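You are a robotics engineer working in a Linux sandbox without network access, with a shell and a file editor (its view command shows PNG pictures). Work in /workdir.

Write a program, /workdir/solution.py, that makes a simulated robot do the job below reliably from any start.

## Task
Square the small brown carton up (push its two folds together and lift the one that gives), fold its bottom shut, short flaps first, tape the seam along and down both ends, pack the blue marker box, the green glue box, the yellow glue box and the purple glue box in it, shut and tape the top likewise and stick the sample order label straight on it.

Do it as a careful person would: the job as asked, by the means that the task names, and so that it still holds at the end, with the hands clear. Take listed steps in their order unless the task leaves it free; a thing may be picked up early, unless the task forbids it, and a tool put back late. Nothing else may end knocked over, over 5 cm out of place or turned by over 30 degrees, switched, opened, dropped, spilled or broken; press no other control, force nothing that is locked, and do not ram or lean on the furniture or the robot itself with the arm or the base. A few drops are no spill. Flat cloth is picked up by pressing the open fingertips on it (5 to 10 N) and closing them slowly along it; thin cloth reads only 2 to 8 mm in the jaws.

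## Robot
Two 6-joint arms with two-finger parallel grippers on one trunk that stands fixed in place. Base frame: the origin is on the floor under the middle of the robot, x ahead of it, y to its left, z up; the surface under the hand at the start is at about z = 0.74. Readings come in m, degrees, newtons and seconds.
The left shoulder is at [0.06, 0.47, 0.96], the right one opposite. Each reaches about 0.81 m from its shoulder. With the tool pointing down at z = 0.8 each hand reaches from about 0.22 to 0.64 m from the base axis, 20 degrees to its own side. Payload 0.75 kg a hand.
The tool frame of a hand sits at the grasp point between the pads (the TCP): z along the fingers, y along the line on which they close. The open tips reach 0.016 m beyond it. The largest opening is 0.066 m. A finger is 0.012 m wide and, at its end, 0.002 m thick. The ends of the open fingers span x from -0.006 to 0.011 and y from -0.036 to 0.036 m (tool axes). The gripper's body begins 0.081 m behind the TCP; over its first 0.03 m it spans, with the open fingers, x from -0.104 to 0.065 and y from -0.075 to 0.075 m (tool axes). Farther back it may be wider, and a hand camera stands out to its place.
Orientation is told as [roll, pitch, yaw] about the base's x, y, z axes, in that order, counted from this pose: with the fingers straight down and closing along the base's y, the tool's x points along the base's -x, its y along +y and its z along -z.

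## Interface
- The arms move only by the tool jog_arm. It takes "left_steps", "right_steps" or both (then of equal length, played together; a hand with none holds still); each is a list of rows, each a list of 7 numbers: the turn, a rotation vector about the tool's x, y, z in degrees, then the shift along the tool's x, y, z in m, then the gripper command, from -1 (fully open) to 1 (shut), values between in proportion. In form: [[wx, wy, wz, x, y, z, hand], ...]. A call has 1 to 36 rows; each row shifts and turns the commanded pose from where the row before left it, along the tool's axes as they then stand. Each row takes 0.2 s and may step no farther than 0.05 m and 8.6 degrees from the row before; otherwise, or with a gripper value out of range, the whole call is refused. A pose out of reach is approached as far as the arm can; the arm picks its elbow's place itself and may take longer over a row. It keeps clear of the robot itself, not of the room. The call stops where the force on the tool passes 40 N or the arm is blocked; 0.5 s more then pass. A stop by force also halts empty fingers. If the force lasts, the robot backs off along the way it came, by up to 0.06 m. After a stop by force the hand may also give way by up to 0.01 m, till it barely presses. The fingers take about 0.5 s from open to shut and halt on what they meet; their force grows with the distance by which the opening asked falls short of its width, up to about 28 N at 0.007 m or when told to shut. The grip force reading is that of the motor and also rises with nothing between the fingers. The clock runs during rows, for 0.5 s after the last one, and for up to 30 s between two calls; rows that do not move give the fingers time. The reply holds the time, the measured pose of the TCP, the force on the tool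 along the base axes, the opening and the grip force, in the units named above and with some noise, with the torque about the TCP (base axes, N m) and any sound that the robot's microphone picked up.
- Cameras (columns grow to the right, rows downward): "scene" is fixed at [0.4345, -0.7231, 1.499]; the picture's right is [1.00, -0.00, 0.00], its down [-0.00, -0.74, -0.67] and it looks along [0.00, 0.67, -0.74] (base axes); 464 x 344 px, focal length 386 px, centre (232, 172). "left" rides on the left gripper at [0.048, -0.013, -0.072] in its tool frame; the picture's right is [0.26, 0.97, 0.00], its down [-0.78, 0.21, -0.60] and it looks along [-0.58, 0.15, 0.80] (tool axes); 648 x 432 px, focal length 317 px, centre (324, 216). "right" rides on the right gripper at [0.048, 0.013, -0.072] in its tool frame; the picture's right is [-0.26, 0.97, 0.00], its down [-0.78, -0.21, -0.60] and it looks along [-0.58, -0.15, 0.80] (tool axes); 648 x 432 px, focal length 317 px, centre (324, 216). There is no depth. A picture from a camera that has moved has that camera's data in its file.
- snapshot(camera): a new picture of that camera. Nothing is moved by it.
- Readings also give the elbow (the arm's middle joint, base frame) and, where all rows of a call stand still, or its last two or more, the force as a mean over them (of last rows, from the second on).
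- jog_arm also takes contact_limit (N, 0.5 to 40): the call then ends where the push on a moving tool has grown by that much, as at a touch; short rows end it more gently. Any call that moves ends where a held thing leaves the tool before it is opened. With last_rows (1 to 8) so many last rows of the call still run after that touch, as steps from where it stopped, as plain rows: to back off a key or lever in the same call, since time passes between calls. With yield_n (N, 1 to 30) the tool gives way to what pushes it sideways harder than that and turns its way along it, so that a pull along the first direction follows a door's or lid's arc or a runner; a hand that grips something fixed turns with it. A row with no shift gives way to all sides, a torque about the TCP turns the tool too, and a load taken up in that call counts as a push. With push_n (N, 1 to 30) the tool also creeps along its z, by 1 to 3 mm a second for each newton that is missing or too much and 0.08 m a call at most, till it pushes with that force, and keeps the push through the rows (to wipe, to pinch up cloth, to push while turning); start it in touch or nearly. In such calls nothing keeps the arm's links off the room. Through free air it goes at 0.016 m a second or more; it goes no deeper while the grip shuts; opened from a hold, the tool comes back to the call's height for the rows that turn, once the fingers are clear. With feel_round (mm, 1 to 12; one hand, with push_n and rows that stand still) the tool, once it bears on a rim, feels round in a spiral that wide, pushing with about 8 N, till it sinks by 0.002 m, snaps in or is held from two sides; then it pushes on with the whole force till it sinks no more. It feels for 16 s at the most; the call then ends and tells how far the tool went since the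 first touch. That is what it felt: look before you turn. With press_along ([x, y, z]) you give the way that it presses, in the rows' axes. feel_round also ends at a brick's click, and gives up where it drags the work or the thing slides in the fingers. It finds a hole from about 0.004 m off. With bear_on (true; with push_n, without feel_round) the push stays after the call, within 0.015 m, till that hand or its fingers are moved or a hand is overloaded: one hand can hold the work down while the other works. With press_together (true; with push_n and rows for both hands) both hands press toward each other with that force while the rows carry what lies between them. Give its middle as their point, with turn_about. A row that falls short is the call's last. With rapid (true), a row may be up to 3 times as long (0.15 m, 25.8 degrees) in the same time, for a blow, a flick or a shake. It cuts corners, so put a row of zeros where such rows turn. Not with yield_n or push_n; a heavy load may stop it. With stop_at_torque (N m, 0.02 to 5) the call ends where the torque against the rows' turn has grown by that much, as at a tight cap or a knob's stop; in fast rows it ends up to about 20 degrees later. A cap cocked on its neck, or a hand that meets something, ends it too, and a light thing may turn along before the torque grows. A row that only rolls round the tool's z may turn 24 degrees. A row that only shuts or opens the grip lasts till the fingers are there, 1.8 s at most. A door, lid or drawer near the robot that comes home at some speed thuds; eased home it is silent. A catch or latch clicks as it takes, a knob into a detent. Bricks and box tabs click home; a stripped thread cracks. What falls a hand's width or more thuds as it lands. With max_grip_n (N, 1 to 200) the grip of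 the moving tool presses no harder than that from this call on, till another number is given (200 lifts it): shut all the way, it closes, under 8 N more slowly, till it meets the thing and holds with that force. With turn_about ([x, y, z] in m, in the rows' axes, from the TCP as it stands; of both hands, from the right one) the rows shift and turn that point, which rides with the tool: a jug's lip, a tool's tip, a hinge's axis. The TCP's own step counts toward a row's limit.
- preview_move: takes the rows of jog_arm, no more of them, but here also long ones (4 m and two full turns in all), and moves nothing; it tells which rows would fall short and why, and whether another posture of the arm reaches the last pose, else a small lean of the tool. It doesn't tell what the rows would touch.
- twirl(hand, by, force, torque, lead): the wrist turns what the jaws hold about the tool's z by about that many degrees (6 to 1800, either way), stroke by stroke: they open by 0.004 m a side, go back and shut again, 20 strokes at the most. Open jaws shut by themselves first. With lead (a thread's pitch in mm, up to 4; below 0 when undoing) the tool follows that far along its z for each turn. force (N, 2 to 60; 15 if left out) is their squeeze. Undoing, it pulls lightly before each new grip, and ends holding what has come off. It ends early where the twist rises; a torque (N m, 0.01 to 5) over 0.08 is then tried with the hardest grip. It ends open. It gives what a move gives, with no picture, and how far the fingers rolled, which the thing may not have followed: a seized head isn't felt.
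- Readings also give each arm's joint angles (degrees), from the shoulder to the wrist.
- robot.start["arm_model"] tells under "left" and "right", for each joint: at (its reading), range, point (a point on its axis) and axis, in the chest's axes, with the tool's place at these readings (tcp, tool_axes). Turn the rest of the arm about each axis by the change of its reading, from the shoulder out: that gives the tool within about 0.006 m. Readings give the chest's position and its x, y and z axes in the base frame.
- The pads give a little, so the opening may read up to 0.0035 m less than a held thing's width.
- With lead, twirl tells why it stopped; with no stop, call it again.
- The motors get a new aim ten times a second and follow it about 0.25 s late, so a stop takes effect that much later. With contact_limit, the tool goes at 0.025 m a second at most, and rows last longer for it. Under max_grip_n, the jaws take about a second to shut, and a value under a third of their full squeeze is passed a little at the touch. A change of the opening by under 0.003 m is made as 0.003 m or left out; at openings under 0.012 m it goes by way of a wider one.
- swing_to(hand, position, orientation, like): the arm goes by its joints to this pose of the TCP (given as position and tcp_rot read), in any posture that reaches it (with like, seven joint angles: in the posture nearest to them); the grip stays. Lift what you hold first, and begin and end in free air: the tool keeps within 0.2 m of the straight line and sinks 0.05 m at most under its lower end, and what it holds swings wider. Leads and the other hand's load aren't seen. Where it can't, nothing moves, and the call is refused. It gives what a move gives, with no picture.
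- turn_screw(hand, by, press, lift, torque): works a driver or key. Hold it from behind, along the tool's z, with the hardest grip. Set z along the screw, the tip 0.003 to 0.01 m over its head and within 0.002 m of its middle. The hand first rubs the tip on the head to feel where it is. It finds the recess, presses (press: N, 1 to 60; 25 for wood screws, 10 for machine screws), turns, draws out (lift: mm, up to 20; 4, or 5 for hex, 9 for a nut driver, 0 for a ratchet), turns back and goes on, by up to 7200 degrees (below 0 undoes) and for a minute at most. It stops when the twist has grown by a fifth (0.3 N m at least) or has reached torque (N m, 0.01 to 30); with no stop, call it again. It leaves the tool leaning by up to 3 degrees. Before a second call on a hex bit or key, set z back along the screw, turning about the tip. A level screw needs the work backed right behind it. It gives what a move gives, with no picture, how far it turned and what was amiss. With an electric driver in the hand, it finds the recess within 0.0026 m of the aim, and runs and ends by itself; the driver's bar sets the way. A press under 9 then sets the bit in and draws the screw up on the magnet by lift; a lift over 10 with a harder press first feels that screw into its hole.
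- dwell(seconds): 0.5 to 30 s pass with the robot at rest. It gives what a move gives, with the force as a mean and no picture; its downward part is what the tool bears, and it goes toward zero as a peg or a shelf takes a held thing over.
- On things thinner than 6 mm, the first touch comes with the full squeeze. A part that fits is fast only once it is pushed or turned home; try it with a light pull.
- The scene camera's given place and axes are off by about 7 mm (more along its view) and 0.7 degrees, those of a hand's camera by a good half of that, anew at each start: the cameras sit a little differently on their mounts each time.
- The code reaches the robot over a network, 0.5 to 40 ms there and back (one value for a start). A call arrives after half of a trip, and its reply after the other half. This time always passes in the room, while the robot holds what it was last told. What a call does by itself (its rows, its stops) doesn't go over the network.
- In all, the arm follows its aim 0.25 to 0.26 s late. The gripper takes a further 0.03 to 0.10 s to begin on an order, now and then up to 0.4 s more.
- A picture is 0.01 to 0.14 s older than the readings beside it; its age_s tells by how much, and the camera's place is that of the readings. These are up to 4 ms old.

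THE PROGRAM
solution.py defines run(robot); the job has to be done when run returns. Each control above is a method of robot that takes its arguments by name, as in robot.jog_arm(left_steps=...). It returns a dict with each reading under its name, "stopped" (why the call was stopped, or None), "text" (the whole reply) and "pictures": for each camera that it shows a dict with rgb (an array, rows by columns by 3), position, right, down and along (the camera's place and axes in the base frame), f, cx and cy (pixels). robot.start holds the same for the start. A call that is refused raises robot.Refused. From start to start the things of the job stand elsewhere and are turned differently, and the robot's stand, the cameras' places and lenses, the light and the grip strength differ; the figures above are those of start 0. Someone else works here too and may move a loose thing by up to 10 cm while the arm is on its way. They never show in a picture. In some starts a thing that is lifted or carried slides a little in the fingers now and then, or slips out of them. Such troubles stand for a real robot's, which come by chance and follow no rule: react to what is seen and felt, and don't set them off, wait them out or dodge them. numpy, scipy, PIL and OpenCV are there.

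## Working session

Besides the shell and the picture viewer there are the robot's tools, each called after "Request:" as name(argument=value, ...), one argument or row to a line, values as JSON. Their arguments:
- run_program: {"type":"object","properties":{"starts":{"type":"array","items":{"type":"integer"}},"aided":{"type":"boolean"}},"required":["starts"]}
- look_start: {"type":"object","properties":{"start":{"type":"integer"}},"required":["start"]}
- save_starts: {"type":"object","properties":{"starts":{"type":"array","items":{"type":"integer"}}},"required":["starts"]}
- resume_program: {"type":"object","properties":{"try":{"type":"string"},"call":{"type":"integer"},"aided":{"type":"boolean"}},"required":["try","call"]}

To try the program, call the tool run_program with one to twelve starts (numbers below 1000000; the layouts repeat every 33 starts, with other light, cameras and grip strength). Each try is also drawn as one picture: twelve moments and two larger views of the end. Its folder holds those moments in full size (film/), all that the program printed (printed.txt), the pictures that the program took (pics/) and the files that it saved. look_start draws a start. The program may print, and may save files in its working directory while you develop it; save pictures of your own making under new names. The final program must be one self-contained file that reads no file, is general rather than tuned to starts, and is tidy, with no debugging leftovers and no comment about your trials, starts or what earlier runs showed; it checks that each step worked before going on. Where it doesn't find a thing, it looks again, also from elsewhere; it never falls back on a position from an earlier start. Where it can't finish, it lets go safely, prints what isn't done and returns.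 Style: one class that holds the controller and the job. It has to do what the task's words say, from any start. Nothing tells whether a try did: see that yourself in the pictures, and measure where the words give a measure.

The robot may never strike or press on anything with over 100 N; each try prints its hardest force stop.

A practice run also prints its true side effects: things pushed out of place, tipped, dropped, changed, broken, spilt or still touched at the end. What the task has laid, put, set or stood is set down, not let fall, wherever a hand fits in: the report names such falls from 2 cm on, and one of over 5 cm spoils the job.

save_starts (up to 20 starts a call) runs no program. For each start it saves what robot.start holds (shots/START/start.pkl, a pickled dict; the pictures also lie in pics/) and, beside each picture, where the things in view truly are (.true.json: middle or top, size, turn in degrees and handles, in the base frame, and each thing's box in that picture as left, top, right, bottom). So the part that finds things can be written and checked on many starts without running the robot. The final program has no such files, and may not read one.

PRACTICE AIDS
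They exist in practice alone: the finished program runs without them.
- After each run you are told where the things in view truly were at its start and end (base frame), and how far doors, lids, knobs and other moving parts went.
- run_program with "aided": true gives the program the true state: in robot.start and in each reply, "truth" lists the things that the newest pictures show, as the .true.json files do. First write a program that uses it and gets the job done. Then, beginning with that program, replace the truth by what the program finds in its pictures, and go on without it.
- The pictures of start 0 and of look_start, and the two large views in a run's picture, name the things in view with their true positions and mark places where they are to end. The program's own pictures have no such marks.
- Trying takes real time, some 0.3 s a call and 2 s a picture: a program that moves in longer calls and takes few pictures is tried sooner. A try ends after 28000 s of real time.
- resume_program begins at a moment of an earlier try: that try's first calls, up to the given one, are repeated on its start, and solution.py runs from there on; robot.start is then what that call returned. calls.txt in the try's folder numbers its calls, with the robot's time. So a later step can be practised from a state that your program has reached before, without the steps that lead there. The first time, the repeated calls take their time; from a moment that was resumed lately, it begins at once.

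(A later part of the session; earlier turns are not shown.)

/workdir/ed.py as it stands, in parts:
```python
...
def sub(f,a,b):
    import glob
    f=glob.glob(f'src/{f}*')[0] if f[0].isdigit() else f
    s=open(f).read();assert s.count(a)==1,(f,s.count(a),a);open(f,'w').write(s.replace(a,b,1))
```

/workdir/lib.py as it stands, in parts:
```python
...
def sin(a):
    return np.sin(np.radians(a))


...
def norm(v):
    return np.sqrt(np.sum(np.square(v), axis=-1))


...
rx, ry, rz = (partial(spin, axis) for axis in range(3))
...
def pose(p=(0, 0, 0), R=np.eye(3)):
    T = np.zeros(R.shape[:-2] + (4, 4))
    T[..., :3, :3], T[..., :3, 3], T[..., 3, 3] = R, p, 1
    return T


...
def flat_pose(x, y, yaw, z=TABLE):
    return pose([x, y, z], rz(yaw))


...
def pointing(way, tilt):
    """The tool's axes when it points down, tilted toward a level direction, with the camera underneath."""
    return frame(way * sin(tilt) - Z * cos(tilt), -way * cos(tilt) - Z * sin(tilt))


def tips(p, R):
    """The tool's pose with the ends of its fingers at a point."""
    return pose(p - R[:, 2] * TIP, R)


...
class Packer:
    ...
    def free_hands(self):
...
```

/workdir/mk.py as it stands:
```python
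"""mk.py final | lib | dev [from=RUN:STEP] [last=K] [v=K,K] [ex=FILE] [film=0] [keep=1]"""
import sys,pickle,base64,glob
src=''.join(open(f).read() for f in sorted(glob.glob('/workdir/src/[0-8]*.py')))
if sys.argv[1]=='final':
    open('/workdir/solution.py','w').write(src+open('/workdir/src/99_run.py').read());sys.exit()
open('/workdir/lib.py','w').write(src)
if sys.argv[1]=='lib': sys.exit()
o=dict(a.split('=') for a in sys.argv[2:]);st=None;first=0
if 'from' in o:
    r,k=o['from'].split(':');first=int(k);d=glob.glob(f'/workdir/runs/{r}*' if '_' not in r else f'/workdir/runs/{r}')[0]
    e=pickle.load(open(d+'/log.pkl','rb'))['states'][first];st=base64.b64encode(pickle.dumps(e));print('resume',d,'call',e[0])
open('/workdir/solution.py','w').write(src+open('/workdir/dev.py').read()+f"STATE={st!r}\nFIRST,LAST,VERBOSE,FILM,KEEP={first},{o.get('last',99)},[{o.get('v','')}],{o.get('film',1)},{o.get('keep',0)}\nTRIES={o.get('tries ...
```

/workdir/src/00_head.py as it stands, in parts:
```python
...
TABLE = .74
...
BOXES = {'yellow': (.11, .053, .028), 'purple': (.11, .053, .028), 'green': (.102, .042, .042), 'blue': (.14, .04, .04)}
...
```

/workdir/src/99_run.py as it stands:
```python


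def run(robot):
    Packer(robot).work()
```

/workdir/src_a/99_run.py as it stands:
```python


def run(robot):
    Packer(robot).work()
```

```bash
cd /workdir && cat src/40_boxes.py
```

```text
    # ---- The boxes

    def pick(self, name, turn, tilt, roll=0., back=0.):
        """Take a box across its width, with the tool tilted along it. The box turns and rolls to fit the jaws."""
        def at(z):
            box = flat_pose(*self.place[name][:2], self.place[name][2] + turn, TABLE + z + max(0, .025 + .033 * sin(abs(roll)) - size[2]))
            return {LEFT: box @ pose((0, back * sin(wrap(turn, 180)), size[2] / 2), rx(roll)) @ pose(-size[2] / 2 * Z) @ grasp}

        size, self.gap[LEFT] = BOXES[name], OPEN
        grasp = pose((-back, 0, size[2] - .004), pointing(X, tilt))
        self.park(RIGHT)
        self.reach(at(.1))
        self.confirm(name, LEFT)
        self.move(at(.045))
        self.settle(LEFT)
        self.confirm(name, LEFT)
        self.probe(at(0))
        self.grip({LEFT: 0}, force=15)
        self.expect(abs(self.opening(LEFT) - size[1]) < .006, f'the {name} box is not in the fingers')
        box = inverse(grasp)
        self.held[LEFT] = SimpleNamespace(name=name, pose=box, points=beads(cuboid(box, size, (size[2] / 2 + .004) * Z)),
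                                          width=size[1], mass=.08, tip=TIP * Z)
        del self.world[name]
        self.move(at(.07))
        self.inspect(LEFT, [LEFT], .004)

    def fetch(self, name):
        """Take a box in the way that suits its place in the carton."""
        self.perform(partial(self.pick, name), [(turn, PACKING[name][3], roll) for roll in (0, -10, 10) for turn in (0, 180)],
                     [LEFT], [name])

    def fetchable(self, *names, wary=0):
        def trial(name):
            self.wary = wary
            self.fetch(name)

        return all(self.feasible(trial, name) for name in names)

    def put(self, figures, others, wary):
        """Set the box in the hand down on the table, so that it and these others can be fetched."""
        box = self.held[LEFT]
        low = flat_pose(*figures, TABLE + .001) @ inverse(box.pose)
        self.reach({LEFT: shifted(low, .07 * Z)})
        self.move({LEFT: low}, speed=.08)
        self.grip({LEFT: OPEN})
        self.held[LEFT] = None
        self.note(box.name, figures)
        self.shift({LEFT: .08 * Z})
        self.require(lambda: self.fetchable(box.name, *others, wary=wary), 'a box could not be taken up again')

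    def tow(self, name, turn, tilt, *step):
        """Drag a box under two fingertips to where it can be taken."""
        def at(figures, z):
            return {LEFT: flat_pose(*figures, TABLE + BOXES[name][2] + z) @ tips(np.zeros(3), rz(turn) @ pointing(Y, tilt))}

        way, self.gap[LEFT] = np.linspace(self.place[name], self.place[name] + step, 5), OPEN
        self.reach(at(way[0], .08))
        self.confirm(name, LEFT)
        self.move(at(way[0], .02))
        self.move(at(way[0], .002), speed=.03)
        self.press({LEFT: -5 * Z})
        self.move(*(at(figures, .002) for figures in way[1:]), speed=.03, turn=15)
        self.move(at(way[-1], .08), pushes={LEFT: 0 * Z})
        for figures in way[1:]:
            self.note(name, figures)
            self.require(lambda: self.nearness(name, ['table']) > .006, 'the box would touch something')
        self.require(lambda: distance(self.world[name][0], [self.table]).max() < .01, 'the box would come too near the edge')
        self.require(lambda: self.fetchable(name), 'the box could not be taken up')
        self.watch(name, [LEFT])

    def put_aside(self, name):
        """Carry a box out of the zones. If it can only be taken awkwardly, rather drag it a little."""
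        def free(figures):
            points = beads(resting_shape(name, figures)[name][0], .02)
            return (distance(points, self.zones).min() > .01 and distance(points, self.solids([name, 'table'])).min() > .022
                    and distance(points, [self.table]).max() == 0)

        def carry_off(*grasp):
            if grasp:
                self.pick(name, *grasp)
            self.perform(self.put, [(spot, handy, 1) for spot in spots] + [(spot, [], 0) for spot in spots], [LEFT])

        spots = sorted(product(np.arange(.22, .68, .02), np.arange(.16, .66, .02), (-90, -45, 0, 45, 90, 180)),
                       key=lambda f: np.hypot(f[0] - .3, f[1] - .55) + (f[2] % 90) / 1000)
        spots = list(filter(free, spots))
        handy = [other for other in BOXES if other != name and other in self.world and self.fetchable(other, wary=1)]
        grasps = product((0, 180, -15, 15, 165, 195, -25, 25, 155, 205), (10, -15, 25, -30, 35, 45), (0, -12, 12), (0, .025))
        drags = product((0, 180), (0, 9), np.arange(-2, 3) * .035, np.arange(-2, 3) * .035, (0, -30, 30))
        ways = [(2 * abs(wrap(g[0], 180)) + abs(g[1]) + 2 * abs(g[2]) + 500 * g[3], partial(carry_off, *g)) for g in grasps]
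        ways += [(55 + 50 * norm(np.array(d[2:]) * (1, 1, .001)), partial(self.tow, name, *d)) for d in drags if any(d[2:])]
        if self.held[LEFT]:
            return carry_off()
        return self.perform(lambda _, way: way(), sorted(ways, key=lambda way: way[0]), [LEFT], [name])

    def make_room(self):
        """Clear the boxes out of the carton's way, and bring it to where it can be squared up."""
        def workable(figures, wary=0):
            self.wary, self.world = wary, {name: solids for name, solids in self.world.items() if name not in BOXES}
            if np.any(figures != self.place['carton'][:3]):
                self.drag(figures)
            self.upend()

        here = self.place['carton'][:3]
        places = [here, *np.array(list(product(np.arange(.33, .5, .02), np.arange(-.13, .18, .02), (-90, -100, -80, -72, -64))))]
        places.sort(key=lambda f: norm((f - (.43, -.05, -90)) * [1, 1, .003]) - .04 * (f is here))
        goal = next((f for wary in (1, .4, 0) for f in places if self.feasible(workable, f, wary)), None)
        self.expect(goal is not None, 'there is no room to square the carton up')
        zones = [cuboid(flat_pose(*f), (.42, .285, .1)) for f in np.linspace(here, goal, 5)]
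        zones += [cuboid(flat_pose(*goal), (.24, .15, .1), -.28 * X), cuboid(flat_pose(*goal), (.32, .5, .1), (-.085, -.1, 0)),
                  cuboid(flat_pose(*FILLING), (.14, .3, .1), .14 * Y), *disc(flat_pose(*FILLING), .175, .1, (0, 0, 0))]
        self.zones = zones
        for name in sorted(BOXES, key=lambda name: -self.place[name][1]) * 2:
            if distance(beads(self.world[name][0], .02), zones).min() < .002:
                self.put_aside(name)
        for k in range(4):
            here = self.place['carton'][:3]
            if norm((here - goal) * [1, 1, .003]) < .02 and self.feasible(workable, here):
                return
            self.drag(goal + bool(k) * np.clip(goal - here, [-.005, -.005, -1], [.005, .005, 1]))
        raise Trouble('the carton does not slide into place')

    def pack(self, name):
        """Set a box into its place in the carton. If it lands on another one, take it out again and clear its place."""
        def lower(lean, turn):
            def at(z, y=0., more=0):
                box = floor @ pose((0, y, z), ry(-lean - more) @ rx(roll)) @ pose(-height * Z, rz(yaw + turn))
                return {LEFT: box @ inverse(held.pose)}

            held, height = self.held[LEFT], BOXES[name][2] - .004
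            floor = flat_pose(*self.place['carton'][:3], TABLE + .005 + height + .023 * sin(roll)) @ pose(middle)
            off, up = -.03 if roll else .025, TABLE - floor[2, 3]
            self.reach(at(up + .26, off, 12))
            self.inspect(LEFT, [LEFT], .004)
            self.confirm('carton')
            way = [at(up + .26, off, 12), at(up + .19, off, 6), at(up + .13, off / 2)]
            self.move(*way[1:], at(min(.05, up + .12)), speed=.1)
            self.settle(LEFT)
            self.move(at(0), speed=.03)
            if not earlier or (self.tool(LEFT) - self.target(LEFT))[2, 3] < .011 + .002 * self.failures['landing']:
                self.grip({LEFT: held.width + spare})
                self.held[LEFT] = None
                self.move(at(.012, -wider / 2), speed=.04, gaps={LEFT: held.width + spare + wider})
            self.move(at(min(.04, up + .12), -wider / 2), *way[::-1])

        middle, yaw, roll, _, spare = PACKING[name]
        wider, earlier = spare * bool(roll), {'purple': ['yellow'], 'green': ['yellow', 'purple']}.get(name, [])
        if name in self.world:
            if not self.fetchable(name):
                self.put_aside(name)
            self.fetch(name)
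        if self.held[LEFT]:
            leans = sorted((0, 3, 6, 9), key=lambda lean: abs(lean - 120 * middle[0]))
            self.perform(lower, product(leans, (0, 180) if roll else (0,)), [LEFT], ['carton'])
        if self.held[LEFT]:
            self.failures['landing'] += 1
            self.put_aside(name)
            for other in earlier:
                self.arrange(*MARKS[other][0])
            raise Trouble(f'the {name} box lands on another one')
        for marks in MARKS[name]:
            self.arrange(*marks)
        del self.place[name]

    def shove(self, middle, edge, lean, turn):
        """Push the box that lies lengthwise against its wall, to leave room for those that lie crosswise."""
        def at(y, z, roll):
            R = ry(-lean) @ rx(roll) @ pointing(X, 0) @ rz(turn)
            return {LEFT: flat_pose(*self.place['carton'][:3]) @ tips(np.array([middle, y, z]), R)}

        start, self.gap[LEFT] = min(.005, edge - .012), 0
        self.reach(at(start, .24, 3))
        self.move(at(start, .06, 3))
        self.move(at(start, .02, 3), speed=.06)
        self.move(at(.034, .02, 12), speed=.03)
        self.move(at(.015, .03, 6), at(.005, .24, 3))

    def nudge(self, name, start, end, lean, turn):
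        """Push a box along the carton, from one place of its middle to another. The fingers' taper meets its upper edge."""
        def at(x, up=0.):
            point = np.array([x, .042 - max(0, up - .04) / 6 if roll else -.008, z + up])
            R = rx(roll) @ pointing(side * X, lean - (side < 0) * 100 * max(0, up - .04)) @ rz(turn)
            return {LEFT: flat_pose(*self.place['carton'][:3]) @ tips(point, R)}

        middle, _, roll, *_ = PACKING[name]
        side, z = np.sign(start - end), middle[2] + BOXES[name][2] - .005
        behind = side * (BOXES[name][0 if roll else 1] / 2 + .006 + .012 * sin(lean + 17) / cos(lean + 17))
        start, end = np.clip(start + behind + side * .012, -.1, .1), end + behind
        self.gap[LEFT] = .008 if roll else .056
        self.reach(at(.3 * start, .24 - z))
        self.move(at(.5 * start, .13 - z), at(start, .04), speed=.08)
        for x in start, end:
            self.move(at(x), speed=.03)
            self.require(lambda: self.clearance(LEFT, self.goal[LEFT]) > -.003, 'the hand would touch the carton')
            self.expect(self.tool(LEFT)[2, 3] < self.target(LEFT)[2, 3] + .009, 'the fingers do not get behind the box')
        self.move(at(end + side * .012, .03), at(.5 * start, .13 - z), at(.3 * start, .24 - z))

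    def look_inside(self, name):
        """How far along the carton the middle of a packed box lies, going by its far edge, and how far across it the box begins."""
        if self.rehearsal:
            return PACKING[name][0][0], PACKING[name][0][1] - BOXES[name][1] / 2
        self.gap[LEFT] = OPEN
        self.travel({LEFT: self.vantage(LEFT, self.rim()[:3, 3], np.array([-.02, .03, .33]))})
        view, top = self.picture(LEFT), TABLE + .007 + PACKING[name][0][2] + BOXES[name][2]
        self.doubtful.add('carton')
        self.expect(self.recognise('carton', [view], 0, .55), 'the carton is not where it was')
        along, across, _ = patch(view, flat_pose(*self.place['carton'][:3], top), name).T
        if len(along) < 300:
            self.note(name, self.place['carton'][:3])
            raise Trouble(f'the {name} box is not in the carton')
        return np.percentile(along, 98) - BOXES[name][0 if PACKING[name][2] else 1] / 2, np.percentile(across, 2)

    def arrange(self, name, low, high):
        """Nudge a packed box till its middle lies between two marks. Then shove the one that lies lengthwise against its wall."""
        shoved = False
        for _ in range(1 if self.rehearsal else 5):
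            (middle, edge), slack = self.look_inside(name), .002 * (self.failures['arrange', name] // 3)
            if not low - slack <= middle <= high + slack:
                self.perform(partial(self.nudge, name, middle, (low + high) / 2),
                             [(lean, turn) for turn in (180, 0) for lean in (12, 20, 28, 6, 34)], [LEFT], ['carton'])
                shoved = False
            elif PACKING[name][1] == 0 and not (shoved and edge > .025 - slack):
                self.perform(partial(self.shove, middle, edge), product((0, 3, 6, 9), (0, 180)), [LEFT], ['carton'])
                shoved = True
            else:
                return
            self.failures['arrange', name] += 1
        self.expect(False, f'the {name} box does not get into its place')
```

```bash
cd /workdir && cat src/20_plan.py && cat t_gb.py && cat t_gm.py && cat dry.py
```

```text
    # ---- Planning

    def body(self, hand, q):
        held = self.held[hand] or EMPTY
        return spheres(self.arm[hand], q, max(self.gap[hand], held.width), held.points)

    def solids(self, skip=()):
        return [solid for name, solids in self.world.items() if name not in skip for solid in solids]

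    def nearness(self, name, skip):
        """How far a thing stays from the others."""
        return distance(np.vstack([beads(part) for part in self.world[name]]), self.solids([name, *skip])).min()

    def clearance(self, hand, q, skip=()):
        """How far the arm stays from itself and from the things in the room."""
        centres, radii = self.body(hand, q)
        own = between((centres[..., :-11, :], radii[:-11]), (centres[..., -8:, :], radii[-8:]))
        mounts = between((centres[..., :-8, :], radii[:-8]), MOUNTS)
        return np.min([(distance(centres, self.solids(skip)) - radii).min(-1), own, mounts], 0)

    def spacing(self, q):
        """How far the two arms stay from the distance at which the robot would stop them."""
        return between(*(self.body(h, q[h]) for h in HANDS)) - .015

    def strength(self, hand, q):
        """How much of the shoulder's torque is left over, as a share of it."""
        T, axes, origins = chain(self.arm[hand], q)
        levers = np.stack([origins[..., 2, :], origins[..., 3, :], T[..., :3, 3]], -2) - origins[..., :1, :]
        weights = 9.81 * (ARM_MASSES + (self.held[hand] or EMPTY).mass * Z)
        return 1 - np.abs(np.sum(np.cross(weights @ levers, Z) * axes[..., 1, :], -1)) / SHOULDER_TORQUE

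    def imagine(self, paths, gaps):
        """Go through a motion in thought, and object if it comes too near to a joint's end or to anything."""
        count = max(len(path) for path in paths.values())
        q = {h: np.array(paths.get(h, [self.goal[h]])) for h in HANDS}
        q = {h: path[np.minimum(np.arange(count), len(path) - 1)] for h, path in q.items()}
        self.gap.update(gaps)
        for hand in paths:
            spare = leeway(q[hand]) - 2, np.abs(q[hand][:, 4]) - 8, 50 * self.strength(hand, q[hand])
            if np.min(spare) < 2 * self.wary:
                raise Trouble(f'the {hand} arm would come to its limits')
            if self.clearance(hand, q[hand], (*self.touching, *['table'] * bool(self.wary))).min() < .001 + .005 * self.wary:
                raise Trouble(f'the {hand} arm would touch something')
            self.goal[hand] = q[hand][-1]
        if self.spacing(q).min() < 0:
            raise Trouble('the arms would meet')

    def feasible(self, action, *variant):
        """Whether an action gets through its rehearsal."""
        state = vars(self)
        self.__dict__ = {key: value.copy() if isinstance(value, dict) else value for key, value in state.items()}
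        self.rehearsal = True
        try:
            action(*variant)
            return True
        except Trouble:
            return False
        finally:
            self.__dict__ = state

    def perform(self, action, variants=((),), hands=HANDS, touching=()):
        """Do the first feasible variant of an action, with the wrists either way round. What has failed twice comes last."""
        before, name = (self.flip, self.touching), getattr(action, 'func', action).__name__
        variants = sorted(enumerate(variants), key=lambda pair: self.failures[name, pair[0]] // 2)
        try:
            for (k, variant), flips in product(variants, product((0, 1), repeat=len(hands))):
                self.flip, self.touching = {**before[0], **dict(zip(hands, flips))}, touching
                if self.feasible(action, *variant):
                    self.doubtful = self.doubtful | set(touching)
                    self.failures[name, k] += 1
                    action(*variant)
                    self.failures[name, k] -= 1
                    return
            raise Trouble('the arms cannot get at it')
        finally:
            self.flip, self.touching = before

    def reach(self, mark):
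        """Bring the tools to these poses through free air."""
        ends = {h: postures(self.arm[h], T)[self.flip[h]] for h, T in mark.items()}
        if min(leeway(q) for q in ends.values()) < 0:
            raise Trouble('the place is out of reach')
        self.travel(ends)

    def park(self, *hands):
        self.travel({h: REST for h in hands})

    def route(self, hand, end, scatter):
        """Joint angles that lead to a posture past everything and the other arm, or None."""
        def room(q):
            return np.min([self.clearance(hand, q), self.spacing({**self.goal, hand: q}), .02 + self.strength(hand, q) / 3], 0)

        def free(a, b):
            q = np.linspace(a, b, int(np.abs(b - a).max() / 2) + 2)
            return (room(q) > np.minimum(.025, (at_ends + norm(q[:, None] - ends) / 2000).min(1) - .003)).all()

        arm, ends = self.arm[hand], np.array([self.goal[hand], end])
        at_ends = room(ends)
        if free(*ends):
            return [end]
        lifted = [nearest_posture(arm, shifted(T, far * way), q) for q, T in zip(ends, forward(arm, ends))
                  for far in (.04, .08, .14, .2) for way in (Z, -T[:3, 2], unit(Z - X + SIDE[hand] * Y))]
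        share = np.clip(self.random.uniform(-.3, 1.3, (400, 1)), 0, 1)
        spread = scatter * self.random.normal(size=(400, 6)) * self.random.random((400, 1)) * [35, 25, 25, 40, 30, 40]
        nodes = np.clip(ends[0] + share * (ends[1] - ends[0]) + spread, JOINT_MIN + 4, JOINT_MAX - 4)
        nodes = np.vstack([nodes, REST] + [q for q in lifted if q is not None])
        nodes = np.vstack([ends, nodes[(room(nodes) > .03) & (leeway(nodes) > 3) & (np.abs(nodes[:, 4]) > 14)]])
        cost = norm((nodes[:, None] - nodes) * [1.5, 1.5, 1.2, .7, .7, .5]) ** 1.1 + 15
        for _ in range(600):
            after = csgraph.dijkstra(cost, indices=1, return_predecessors=True)[1]
            path = [0]
            while path[-1] >= 0:
                path.append(after[path[-1]])
            if path[-2] != 1:
                break
            legs = sorted(zip(path, path[1:-1]), key=min)
            blocked = next(((a, b) for a, b in legs if not free(nodes[a], nodes[b])), None)
            if not blocked:
                return list(nodes[path[1:-1]])
            cost[blocked] = cost[blocked[::-1]] = 0
        return None

    def travel(self, ends):
        """Bring one arm or both to these postures through free air. An arm that is in the way goes to rest first."""
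        if self.rehearsal:
            return self.imagine({h: [q] for h, q in ends.items()}, {})
        for _ in range(6):
            todo = [(h, q) for h, q in ends.items() if np.abs(self.goal[h] - q).max() > .01]
            if not todo:
                return None
            aside = [(OTHER[h], REST) for h, _ in todo if np.abs(self.goal[OTHER[h]] - REST).max() > .01]
            ways = ((h, self.route(h, q, scatter)) for scatter in (1, 2, .5, 1.5) for h, q in todo + aside
                    if self.spacing({**self.goal, h: q}) > -.005)
            hand, way = next((found for found in ways if found[1]), (None, None))
            if not way:
                break
            for q in way:
                self.sweep({hand: q})
                if np.abs(self.joints(hand) - q).max() > 20:
                    self.adopt(hand)
                    break
            if self.adrift[hand] or apart(self.tool(hand), self.target(hand))[0] > .007:
                self.anchor(hand)
        raise Trouble('there is no free way for the arms')
import dry,pickle,sys,glob
from dry import *
def state(run,step):
    L=pickle.load(open(glob.glob(f'runs/{run}*')[0]+'/log.pkl','rb'));c=D(0);c.__dict__.update(pickle.loads(L['states'][step][1]));c.title='x';c.adrift={h:False for h in HANDS};return c
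if __name__=='__main__':
    c=state(sys.argv[1],1);print({n:np.round(f[:3],3) for n,f in c.place.items()});print(np.round([c.table.min(0),c.table.max(0)],3))
    for s in c.world['leaflet']: print('leaflet',np.round([s.min(0),s.max(0)],3).tolist())
    WHY.clear();t=time.time()
    try: c.make_room()
    except Trouble as e: print(e)
    print(c.moved,time.time()-t)
    import re
    print(Counter((SRC[l-1].strip()[:40],re.sub(r'[-\d.]+','',w)[:90]) for l,w,v,f in WHY).most_common(14))
from t_gb import *
G=list(product((0,180,-15,15,165,195,-25,25,155,205),(10,-15,25,-30,35,-40,45,-50,55),(0,-12,12,-24,24),(0,.025)))
def f(a):
    s,n=a;c=D(s);c.title='x';p=c.place[n].copy();u=unit((np.r_[p[:2],0]-SHOULDER[LEFT])*[1,1,0]);o=f'{s} {n} {np.round(p,2)}'
    c.world={k:v for k,v in c.world.items() if k not in BOXES}
    for d in (0,.01,.025,.05):
        c.note(n,p+np.r_[u[:2]*d,0])
        ok=[g for g in G if c.feasible(lambda: c.perform(partial(c.pick,n),[g],[LEFT],[n]))]
        ok.sort(key=lambda g:2*abs(wrap(g[0],180))+abs(g[1])+2*abs(g[2])+500*g[3])
        o+=f'\n   +{d} {len(ok)} old {sum(abs(g[2])<20 and g[1] not in(-40,-50,55) for g in ok)} {str(ok[:4]).replace(" ","")}'
    return o
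from multiprocessing import Pool
with Pool(2) as p:
    for o in p.imap(f,[(3,'green'),(5,'green'),(26,'green'),(26,'blue'),(15,'blue'),(17,'blue')]): print(o)
"""kinematic dry run of the whole job on layouts; everything goes as foreseen"""
import lib,sys,json,glob,pickle,time,traceback,os
from lib import *
np.set_printoptions(precision=3,suppress=True,linewidth=220)
def layout(s):
    T={}
    for f in glob.glob(f'shots/{s}/pics/*.true.json'):
        for t in json.load(open(f))['things']: T[t['name']]=t
    for f in glob.glob(f'runs/065_start{s}/views.pkl'): T.update(pickle.load(open(f,'rb'))[1])
    if os.path.exists('layouts.pkl'): T.update(pickle.load(open('layouts.pkl','rb')).get(s,{}).get('T',{}))
    return T
from t_v import truth
class D(Packer):
    def __init__(c,s):
        Packer.__init__(c,SimpleNamespace(start={h+k:v for h in HANDS for k,v in(('_tcp_rot',[0,0,0]),('_position',[0,0,0]),('_joint angles',[0]*7),('_finger_gap',.005))}))
        c.goal={h:REST for h in HANDS};T=layout(s);c.why={};c.adrift={h:False for h in HANDS};c.moved=[]
        c.mount={h:pose([.048,-.013*SIDE[h],-.072],frame([-.58,.15*SIDE[h],.8],[.26*SIDE[h],.97,0])) for h in HANDS}
        for n in('carton','gun','label',*BOXES):
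            try: f=truth(T,n)
            except (IndexError,KeyError):
                if n!='gun': raise Trouble('no '+n)
                f=np.array([.45,-.58,0])
            if n in('label','gun'): f[2]=wrap(f[2],180)
            c.note(n,np.r_[f,2,0,0,0,0] if n=='carton' else f)
        P=np.vstack([np.vstack(c.world[n]) for n in c.world if n in c.place and n!='gun'])
        dy=np.clip(c.place['carton'][1]+.085,-.1,.12)
        c.home=dict(c.place);c.table=block([P[:,0].min()-.03,-.7,0],[.8,max(P[:,1].max()+.01,.47),1]);c.world['leaflet']=[cuboid(flat_pose(max(.62,c.place['carton'][0]+.25),0,0)@pose(R=ry(35)),(.03,.5,.34),(.01,0,.17))]
        L=pickle.load(open('layouts.pkl','rb')).get(s) if os.path.exists('layouts.pkl') else None
        if os.path.exists(f'/tmp/sv{s}.pkl'): L=pickle.load(open(f'/tmp/sv{s}.pkl','rb'))
        if L: c.table=L['table'];c.world['leaflet']=L['world']['leaflet']
    def survey(c): pass
    def call(c,*a,**k): pass
    def expect(c,good,t):
        if 'no room' in t and not good: raise Trouble(t)
    def joints(c,h): return c.goal[h]
    def tool(c,h): return c.target(h)
    def confirm(c,*a): pass
    def inspect(c,*a,**k): return True
    def find_label(c): c.park(RIGHT);return np.zeros(3)
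    def look_inside(c,n):
        if not c.rehearsal: c.gap[LEFT]=OPEN;c.travel({LEFT:c.vantage(LEFT,c.rim()[:3,3],np.array([-.02,.03,.33]))})
        c.seen=getattr(c,'seen',0)+(not c.rehearsal)
        return .03 if c.seen>4 and n=='purple' else PACKING[n][0][0],.03 if c.seen>1 and not c.rehearsal else .0135
    def route(c,h,end,k):
        d=c.clearance(h,end)
        if d<.012: c.moved.append(f'T{c.title[:14]}{h[0]}{d*1e3:.0f}')
        return Packer.route(c,h,end,k)
    def picture(c,h): pass
    def align_scene(c): pass
    def feel_table(c): pass
    def recognise(c,*a): return True
    def slide(c,g):
        if not c.rehearsal: c.moved.append('slide'+c.title[:9]+str(np.round(g,3)))
        Packer.slide(c,g)
    def put_aside(c,n):
        if c.rehearsal: return Packer.put_aside(c,n)
        WHY.clear();c.moved.append('?'+n[0]+str(np.round(c.place[n],2)));Packer.put_aside(c,n);c.moved.pop();c.moved.append(n[0])
    def pick(c,n,*g):
        if not c.rehearsal and (len(g)>3 and (g[0]%180 or g[2] or g[3] or not 0<g[1]<30)): c.moved.insert(0,n[0]+str(g).replace(' ',''))
        Packer.pick(c,n,*g)
    def tow(c,n,*g):
        if not c.rehearsal: c.moved.insert(0,'TOW'+n[0]+str(np.round(g,2)))
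        Packer.tow(c,n,*g)
    def probe(c,m): c.move(m,speed=.08)
    def play(c,paths,hold=1,gaps=None,pushes=None,**o):
        if c.rehearsal: return c.imagine(paths,gaps or {})
        c.gap.update(gaps or {})
        for h in paths: c.goal[h]=paths[h][-1]
    def joints(c,h): return getattr(c,'goal',{h:REST})[h]
    def imagine(c,paths,gaps):
        try: Packer.imagine(c,paths,gaps)
        except Trouble as e:
            x=''
            for h in paths:
                q=np.array(paths[h])
                if h in str(e) and 'limits' in str(e): x='torque' if c.strength(h,q).min()<0 else str(np.round(q[np.minimum(leeway(q)-2.5,np.abs(q[:,4])-10).argmin()]))
                if h in str(e) and 'touch' in str(e):
                    ce,r=c.body(h,q);x=str({n:(float(round(d.min(),3)),int(d.min(0).argmin())-len(r)) for n in c.world if n not in c.touching for d in [distance(ce,c.world[n])-r] if d.min()<.001})
            raise Trouble(str(e)+' '+x)
    def feasible(c,action,*v):
        def a(*v):
            try: action(*v)
            except Trouble as e:
                tb=[f for f in traceback.extract_tb(e.__traceback__) if f.filename.endswith('lib.py') and f.name not in('move','reach','travel','play','imagine','shift','perform','park','grip','press','insist','require')]
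                if 'cannot get at' not in str(e): WHY.append((tb[-1].lineno if tb else 0,str(e),v,dict(c.flip)))
                raise
        return Packer.feasible(c,a,*v)
WHY=[]
SRC=open('lib.py').read().split('\n')
def go(s,verbose=6,start=None,stop=None):
    t0=time.time()
    try: c=D(s)
    except Trouble as e: return f'{s} {e}'
    o=f'{s:2d} '
    for title,step in c.steps().items():
        WHY.clear();c.title=title
        try: step()
        except Trouble as e:
            o+=f'{c.moved} FAIL {title}: {e}';seen=set()
            for l,w,v,fl in sorted(WHY,key=lambda w:-w[0]):
                if (l,w[:22]) not in seen and len(seen)<verbose: seen.add((l,w[:22]));o+=f'\n      {SRC[l-1].strip()[:70]} | {w} {list(fl.values())}'
            return o
        if title in('make room','fold the short bottom flaps','fold the short top flaps'): o+='%.2f,%.2f,%.0f '%tuple(c.place['carton'][:3])
    return o+' '.join(c.moved)+' ok %.0fs'%(time.time()-t0)
if __name__=='__main__':
    from multiprocessing import Pool
    S=[int(a) for a in sys.argv[1:]] or range(33)
    with Pool(2) as p:
        ok=[]
        for o in p.imap(partial(go,verbose=6 if len(S)<4 else 2),S):
            if ' ok ' in o and len(S)>8 and 'slide' not in o and '(' not in o and 'TOW' not in o: ok.append(o[:2]+'/'+o.split()[-1])
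            else: print(o,flush=True)
        print('ok',*ok)
```

```bash
cd /workdir && grep -n -A8 "^def tips\|^def corner\|^def pointing" src/05_math.py; cat src/80_job.py; cat ed.py
```

```text
103:def pointing(way, tilt):
104-    """The tool's axes when it points down, tilted toward a level direction, with the camera underneath."""
105-    return frame(way * sin(tilt) - Z * cos(tilt), -way * cos(tilt) - Z * sin(tilt))
106-
107-
108:def tips(p, R):
109-    """The tool's pose with the ends of its fingers at a point."""
110-    return pose(p - R[:, 2] * TIP, R)
111-
112-
113:def corner(p, R):
114-    """The tool's pose with the front corners of its fingers at a point."""
115-    return tips(p + R[:, 0] * .006, R)
116-
117-
118-# ---- The arms
119-
120-
121-def arm_model(hand, errors=np.zeros(18)):

    # ---- The job

    def steps(self):
        sealing, filling, closing = (partial(self.handily, best) for best in (SEALING, FILLING, CLOSING))
        return {'look over the table': self.survey,
                'make room': self.make_room,
                'square the carton up': self.square,
                'stand it on its top': self.upend,
                'fold the short bottom flaps': self.crease,
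                'fold the long bottom flaps': partial(sealing, self.fold),
                'tape the bottom': partial(sealing, self.tape),
                'put the gun down': self.return_gun,
                'turn the carton over': partial(filling, self.turn_over),
                'spread the top flaps': partial(filling, self.flare),
                **{f'pack the {name} box': partial(filling, partial(self.pack, name)) for name in BOXES},
                'fold the short top flaps': partial(filling, self.crease),
                'fold the long top flaps': partial(closing, self.fold),
                'tape the top': partial(closing, self.tape),
                'put the gun back': self.return_gun,
                'stick the label on': partial(filling, self.label),
                'rub the label down': partial(filling, self.rub_label),
                'take the hands away': partial(self.park, *HANDS)}

    def withdraw(self):
        """Take the hands off the work. What has slipped out of them lies somewhere below."""
        for hand, held in self.held.items():
            self.push[hand] = np.zeros(3)
            if held and abs(self.opening(hand) - held.width) > .007:
                T, self.held[hand] = self.tool(hand) @ held.pose, None
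                self.note(held.name, [*T[:2, 3], heading(T)])
                self.doubtful.add(held.name)
        for hand in HANDS:
            if self.held[hand] or self.gap[hand] or self.opening(hand) > .0015:
                with suppress(Trouble):
                    self.grip({hand: 0 if self.held[hand] else max(self.gap[hand], min(OPEN, self.opening(hand) + .02))}, None)
        for hand, (back, up) in product(HANDS, ((.02, .015), (0, .04), (0, .04))):
            if self.clearance(hand, self.goal[hand]) < .06:
                with suppress(Trouble):
                    self.shift({hand: up * Z - back * self.target(hand)[:3, 2]}, speed=.06)

    def attempt(self, title, step):
        """Do a step. After trouble, take the hands away, look again at the things concerned and start it over."""
        self.doubtful, self.alarms, self.failures = set(), set(), Counter()
        for self.tries in range(TRIES):
            try:
                for name in sorted(self.doubtful & set(self.place) & set(self.world)):
                    self.watch(name)
                    self.doubtful.remove(name)
                step()
                return True
            except (Trouble, ValueError) as trouble:
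                print(f'Trying to {title}: {trouble}')
                self.withdraw()
        return False

    def free_hands(self):
        if self.held[LEFT]:
            self.put_aside(self.held[LEFT].name)
        if self.held[RIGHT] and self.held[RIGHT].name == 'gun':
            self.return_gun()
        if self.held[RIGHT]:
            self.grip({RIGHT: OPEN})
            self.held[RIGHT] = None

    def give_up(self):
        """Put down what the hands hold, and take them away."""
        for step in self.free_hands, partial(self.park, *HANDS):
            self.attempt('clear up', step)

    def work(self):
        steps = self.steps()
        for k, (title, step) in enumerate(steps.items()):
            if not self.attempt(title, step):
                self.give_up()
                print('Not done:', '; '.join(list(steps)[k:]))
                return
        print('The carton is packed, taped and labelled.')
import os
os.chdir('/workdir')
def sub(f,a,b):
    import glob
    f=glob.glob(f'src/{f}*')[0] if f[0].isdigit() else f
    s=open(f).read();assert s.count(a)==1,(f,s.count(a),a);open(f,'w').write(s.replace(a,b,1))
```

```bash
cd /workdir && grep -n -A8 "^BOXES\|^PACKING" src/00_head.py && python3 - <<'E'
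from ed import *
sub('40','''            return {LEFT: flat_pose(*figures, TABLE + BOXES[name][2] + z) @ tips(np.zeros(3), rz(turn) @ pointing(Y, tilt))}
''','''            touch = tips(sin(tilt) * np.array([0, .018, .006]), pointing(Y, tilt))
            return {LEFT: flat_pose(*figures, TABLE + BOXES[name][2] + z) @ pose(R=rz(turn)) @ touch}
''')
sub('40',"drags = product((0, 180), (0, 9), np.arange","drags = product((0, 180), (0, 9, 30, 45), np.arange")
sub('40',"ways += [(55 + 50 * norm(","ways += [(55 + d[1] / 3 + 50 * norm(")
sub('40','''        here = self.place['carton'][:3]
        places = [here,''','''        self.free_hands()
        here = self.place['carton'][:3]
        places = [here,''')
E
python3 mk.py lib && time OMP_NUM_THREADS=1 python3 t_gb.py 136_start333
```

```text
53:BOXES = {'yellow': (.11, .053, .028), 'purple': (.11, .053, .028), 'green': (.102, .042, .042), 'blue': (.14, .04, .04)}
54-LABEL, DROOP, FEEDER, FEEDER_TOP = (.114, .076, .0005), 13, (.12, .118, .075), .816
55-ROLLER, SLANTS = np.array([.1415, -.0505, 0]), (50, 42, 34, 28, 22, 14, 6)
56-EMPTY = SimpleNamespace(points=np.zeros((1, 3)), width=0, mass=0, tip=TIP * Z)
57-
58-# Where the carton best stands while its bottom is shut, while it is packed and while its top is shut.
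59-SEALING, FILLING, CLOSING = np.array([(.37, -.05, -20), (.38, .025, -25), (.386, -.055, -20)])
60-
61-# For each box: its place and yaw in the carton, its roll, the tool's tilt, and by how much the fingers open to let it go.
62:PACKING = {'yellow': ((0, .04, 0), 0, 18, 0, .006), 'purple': ((.045, -.03, 0), -90, 0, 22, .006),
63-           'green': ((-.011, -.028, 0), -90, 0, 22, .005), 'blue': ((-.005, -.006, .041), -90, 0, 22, .02)}
64-
65-# After each box: between which marks along the carton the middles of boxes must lie, for the next box and the short flaps.
66-MARKS = {'yellow': [('yellow', -.008, .008)], 'purple': [('purple', .038, .058)],
67-         'green': [('purple', .018, .038), ('green', -.024, 0)], 'blue': [('blue', -.011, .004), ('purple', .018, .037)]}
68-
69-# The stages of the carton, with the angles of its walls, long flaps and short flaps, and how far they may be off in each stance.
70-STAGES = [('flat', 2, 0, 0), ('lying', 25, 0, 0), ('lying', 50, 0, 0), ('lying', 85, 0, 0),
{'carton': array([  0.35,  -0.13, -75.68]), 'gun': array([ 0.39, -0.53, -0.02]), 'label': array([ 0.48, -0.39,  8.64]), 'yellow': array([ 0.27,  0.21, 21.2 ]), 'purple': array([ 0.29,  0.36, 48.29]), 'green': array([ 0.58, -0.  , 27.32]), 'blue': array([ 0.47,  0.41, 49.9 ])}
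[[ 0.18 -0.73  0.  ]
 [ 0.8   0.52  1.  ]]
leaflet [[0.658, -0.273, 0.726], [0.96, 0.257, 1.021]]
['g(180,-30,0,0)', 'TOWg[180.    45.    -0.04   0.04 -30.  ]', 'b', 'y', 'g', 'g'] 7.534426927566528
[(('self.reach(at(.1))', 'the place is out of reach'), 140), (('self.probe(at(0))', 'the left arm would touch something {}'), 76), (('self.probe(at(0))', "the left arm would touch something {'green': (, )}"), 32), (('self.move(at(0), speed=.06)', "the right arm would touch something {'stand': (, )}"), 32), (('self.require(lambda: self.fetchable(box.', 'a box could not be taken up again'), 18), (('self.move(at(0, back=.04))', "the left arm would touch something {'stand': (, )}"), 16), (('self.probe(at(0))', "the left arm would touch something {'beside': (, )}"), 8), (('self.reach({LEFT: shifted(low, .07 * Z)}', 'the place is out of reach'), 6), (('self.move(at(.045))', 'the left arm would come to its limits [           ]'), 4), (('self.move({**left(.03, .01), **right(.15', 'the left arm cannot follow its way'), 4), (('self.move(*(at(angle, .02) for angle in ', 'the left arm cannot follow its way'), 4), (('self.move(at(.07))', 'the left arm would come to its limits torque'), 2)]
real	0m7.967s
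user	0m7.845s
sys	0m0.084s
```

```bash
cd /workdir && python3 mk.py dev from=136_start333:1 last=2 tries=8
```

```text
resume /workdir/runs/136_start333 call 39
```

Request:
resume_program(
  try="136_start333",
  call=39,
  aided=true,
)

```text
start 333: the program ran to its end; ended at 218 s after 96 calls; force stops 0; side effects: none; picture: runs/137_start333/film.png
truly, at the start (base frame, m): blue marker box middle [0.467, 0.415, 0.76], turned 49.0 degrees; small brown carton inside top [0.288, -0.053, 0.828], turned -75.0 degrees; green glue box middle [0.577, 0.003, 0.761], turned 27.0 degrees; yellow glue box middle [0.268, 0.207, 0.754], turned -159.0 degrees; purple glue box middle [0.282, 0.362, 0.754], turned -131.0 degrees; sample order label middle [0.482, -0.383, 0.815], turned -81.0 degrees; small brown carton left bottom flap middle [0.235, -0.03, 0.749], turned to 0.0 degrees (shut 90.0, open 0.0); small brown carton left wall middle [0.322, -0.007, 0.749], turned to 2.0 degrees (shut 90.0, open 0.0); small brown carton front bottom flap middle [0.24, -0.065, 0.742], turned to 0.0 degrees (shut 90.0, open 0.0); small brown carton left top flap middle [0.409, 0.016, 0.749], turned to 0.0 degrees (shut 90.0, open 0.0); small brown carton front top flap middle [0.421, -0.017, 0.742], turned to 0.0 degrees (shut 90.0, open 0.0); small brown carton back bottom flap middle [0.283, -0.229, 0.752], turned to 0.0 degrees (shut 90.0, open 0.0); small brown carton back wall middle [0.374, -0.206, 0.752], turned to 178.0 degrees (shut 90.0, open 0.0); small brown carton back top flap middle [0.465, -0.182, 0.752], turned to 0.0 degrees (shut 90.0, open 0.0)
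truly, at the end (base frame, m): small brown carton middle [0.425, 0.005, 0.742], turned -100.0 degrees; blue marker box middle [0.293, 0.481, 0.76], turned 0.0 degrees; green glue box middle [0.514, 0.462, 0.761], turned 90.0 degrees; yellow glue box middle [0.412, 0.442, 0.754], turned 91.0 degrees; purple glue box middle [0.282, 0.362, 0.754], turned -131.0 degrees; sample order label middle [0.482, -0.383, 0.815], turned -81.0 degrees; small brown carton back bottom flap middle [0.33, 0.011, 0.915], turned to 0.0 degrees (shut 90.0, open 0.0); small brown carton back wall middle [0.423, -0.005, 0.915], turned to 93.5 degrees (shut 90.0, open 0.0); small brown carton left bottom flap middle [0.356, 0.135, 0.829], turned to 0.0 degrees (shut 90.0, open 0.0); small brown carton right bottom flap middle [0.315, -0.105, 0.828], turned to 0.0 degrees (shut 90.0, open 0.0); small brown carton right wall middle [0.403, -0.12, 0.828], turned to 86.5 degrees (shut 90.0, open 0.0); small brown carton back top flap middle [0.515, -0.021, 0.915], turned to 0.0 degrees (shut 90.0, open 0.0); small brown carton left wall middle [0.444, 0.12, 0.829], turned to 86.5 degrees (shut 90.0, open 0.0); small brown carton right top flap middle [0.492, -0.135, 0.828], turned to -0.0 degrees (shut 90.0, open 0.0); small brown carton left top flap middle [0.533, 0.105, 0.829], turned to 0.0 degrees (shut 90.0, open 0.0); small brown carton front bottom flap middle [0.332, 0.021, 0.742], turned to 0.6 degrees (shut 90.0, open 0.0)
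truly, parts that move: small brown carton left bottom flap turns from 90 (shut) to 0 (open) degrees: 0 at the start, 0 to 0 on the way, 0 at the end; small brown carton left wall turns from 90 (shut) to 0 (open) degrees: 2 at the start, 2 to 134.1 on the way, 86.5 at the end; small brown carton front bottom flap turns from 90 (shut) to 0 (open) degrees: 0 at the start, 0 to 0.6 on the way, 0.6 at the end; small brown carton left top flap turns from 90 (shut) to 0 (open) degrees: 0 at the start, 0 to 0 on the way, 0 at the end; small brown carton front top flap turns from 90 (shut) to 0 (open) degrees: 0 at the start, 0 to 0.1 on the way, 0.1 at the end; small brown carton back bottom flap turns from 90 (shut) to 0 (open) degrees: 0 at the start, 0 to 0 on the way, 0 at the end; small brown carton back wall turns from 90 (shut) to 0 (open) degrees: 178 at the start, 45.9 to 178 on the way, 93.5 at the end; small brown carton back top flap turns from 90 (shut) to 0 (open) degrees: 0 at the start, 0 to 0 on the way, 0 at the end
```

```bash
cd /workdir && cut -c1-220 runs/137_start333/printed.txt | head -60; cat tr.sh
```

```text
#!/bin/bash
for d in runs/$1_*; do echo "--- $d $(tail -2 $d/out.txt | tr '\n' ' ' | cut -c1-100)"; grep -E "Trying|SHORT|Not done|Error|tight|thud" $d/out.txt | cut -c1-130; done
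```

View /workdir/runs/137_start333/film.png

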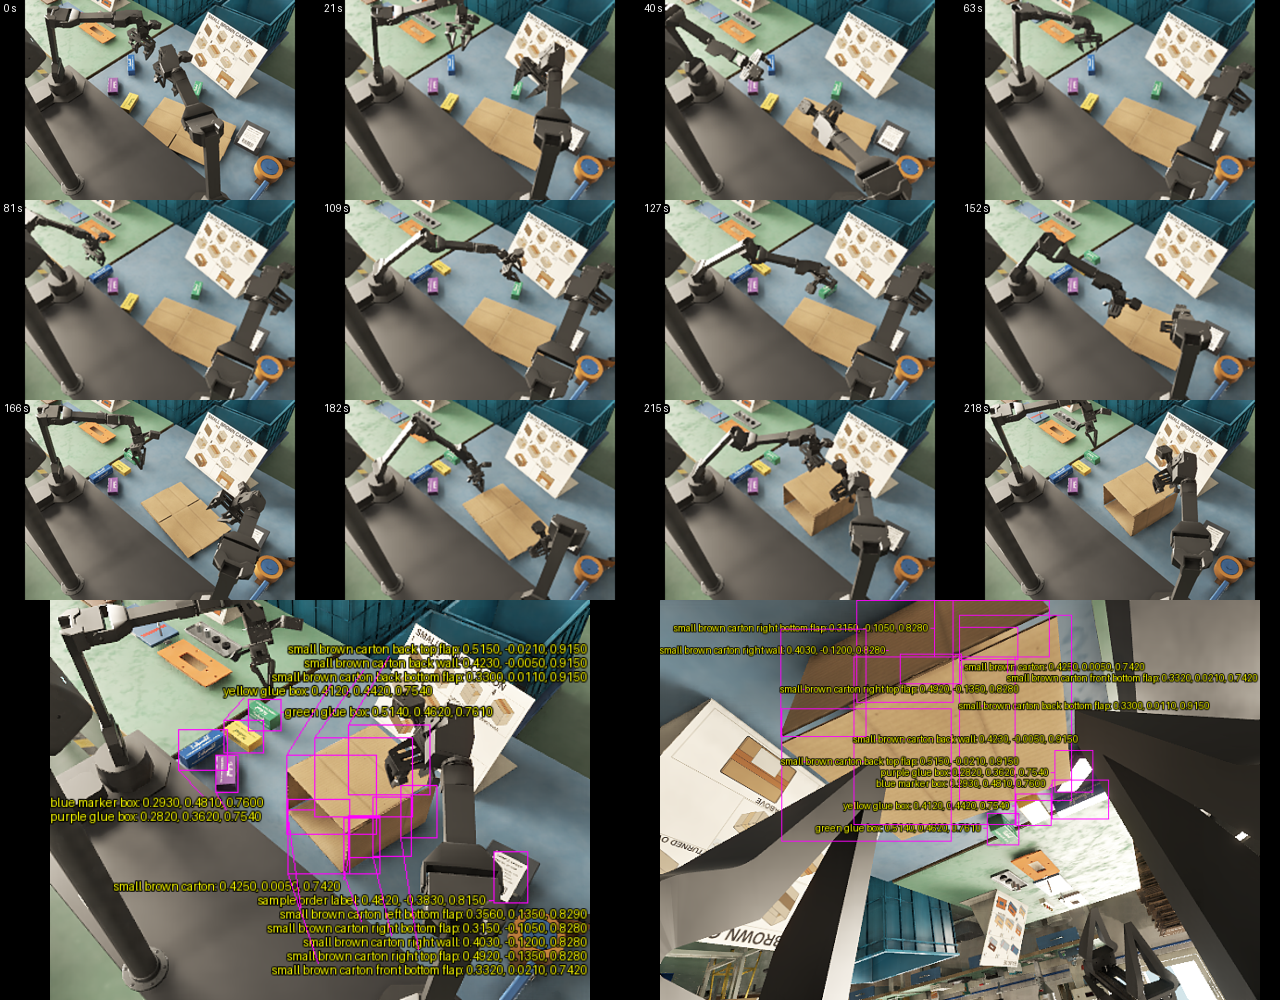

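```bash
cd /workdir && ./tr.sh 137; OMP_NUM_THREADS=1 timeout 570 python3 dry.py
```

```text
--- runs/137_start333 [135] end B(425,5,742) y-100 t0 LW86  time 218.2 calls 135 
 3 0.41,-0.05,-100 0.37,-0.05,-20 0.39,-0.06,-20 TOWg[180.    45.    -0.04   0.04 -30.  ] b y g g Ttape the topr5 ok 13s
 5 0.47,0.05,-72 0.37,-0.05,-20 0.39,-0.06,-20 g(180,-30,0,0) y g ok 51s
 9 0.39,0.01,-100 0.37,-0.05,-20 0.39,-0.06,-20 TOWy[0.   0.   0.04 0.   0.  ] p g y b y ok 24s
10 0.41,-0.03,-100 0.37,-0.05,-20 0.39,-0.06,-20 b(0,10,12,0) g b y p ok 21s
15 0.43,-0.05,-90 0.37,-0.05,-20 0.39,-0.06,-20 b(180,-30,0,0) y b ok 15s
17 0.43,-0.05,-90 0.37,-0.05,-20 0.39,-0.06,-20 b(0,45,0,0) p g b ok 10s
20 0.41,0.15,-80 0.37,-0.05,-20 0.39,-0.06,-20 g p b slideturn the [  0.38   0.06 -25.  ] Ttape the topr8 ok 65s
24 0.43,-0.01,-100 0.37,-0.05,-20 0.39,-0.06,-20 g(180,-15,0,0) p(0,10,0,0.025) p y g Ttape the topr8 ok 16s
26 0.49,-0.01,-90 0.38,-0.05,-20 0.39,-0.06,-20 g(180,-30,12,0) b(0,35,0,0) p b y g ok 74s
28 0.41,0.03,-72 0.37,-0.05,-20 0.39,-0.06,-20 b(0,10,0,0.025) y b ok 36s
ok  0/11s  1/13s  2/47s  4/24s  6/32s  7/42s  8/19s 11/16s 12/8s 13/14s 14/14s 16/21s 18/9s 19/70s 21/14s 22/43s 23/17s 25/11s 27/23s 29/28s 30/14s 31/26s 32/13s
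```

```bash
cd /workdir && python3 mk.py dev tries=8
```

```text
(no output)
```

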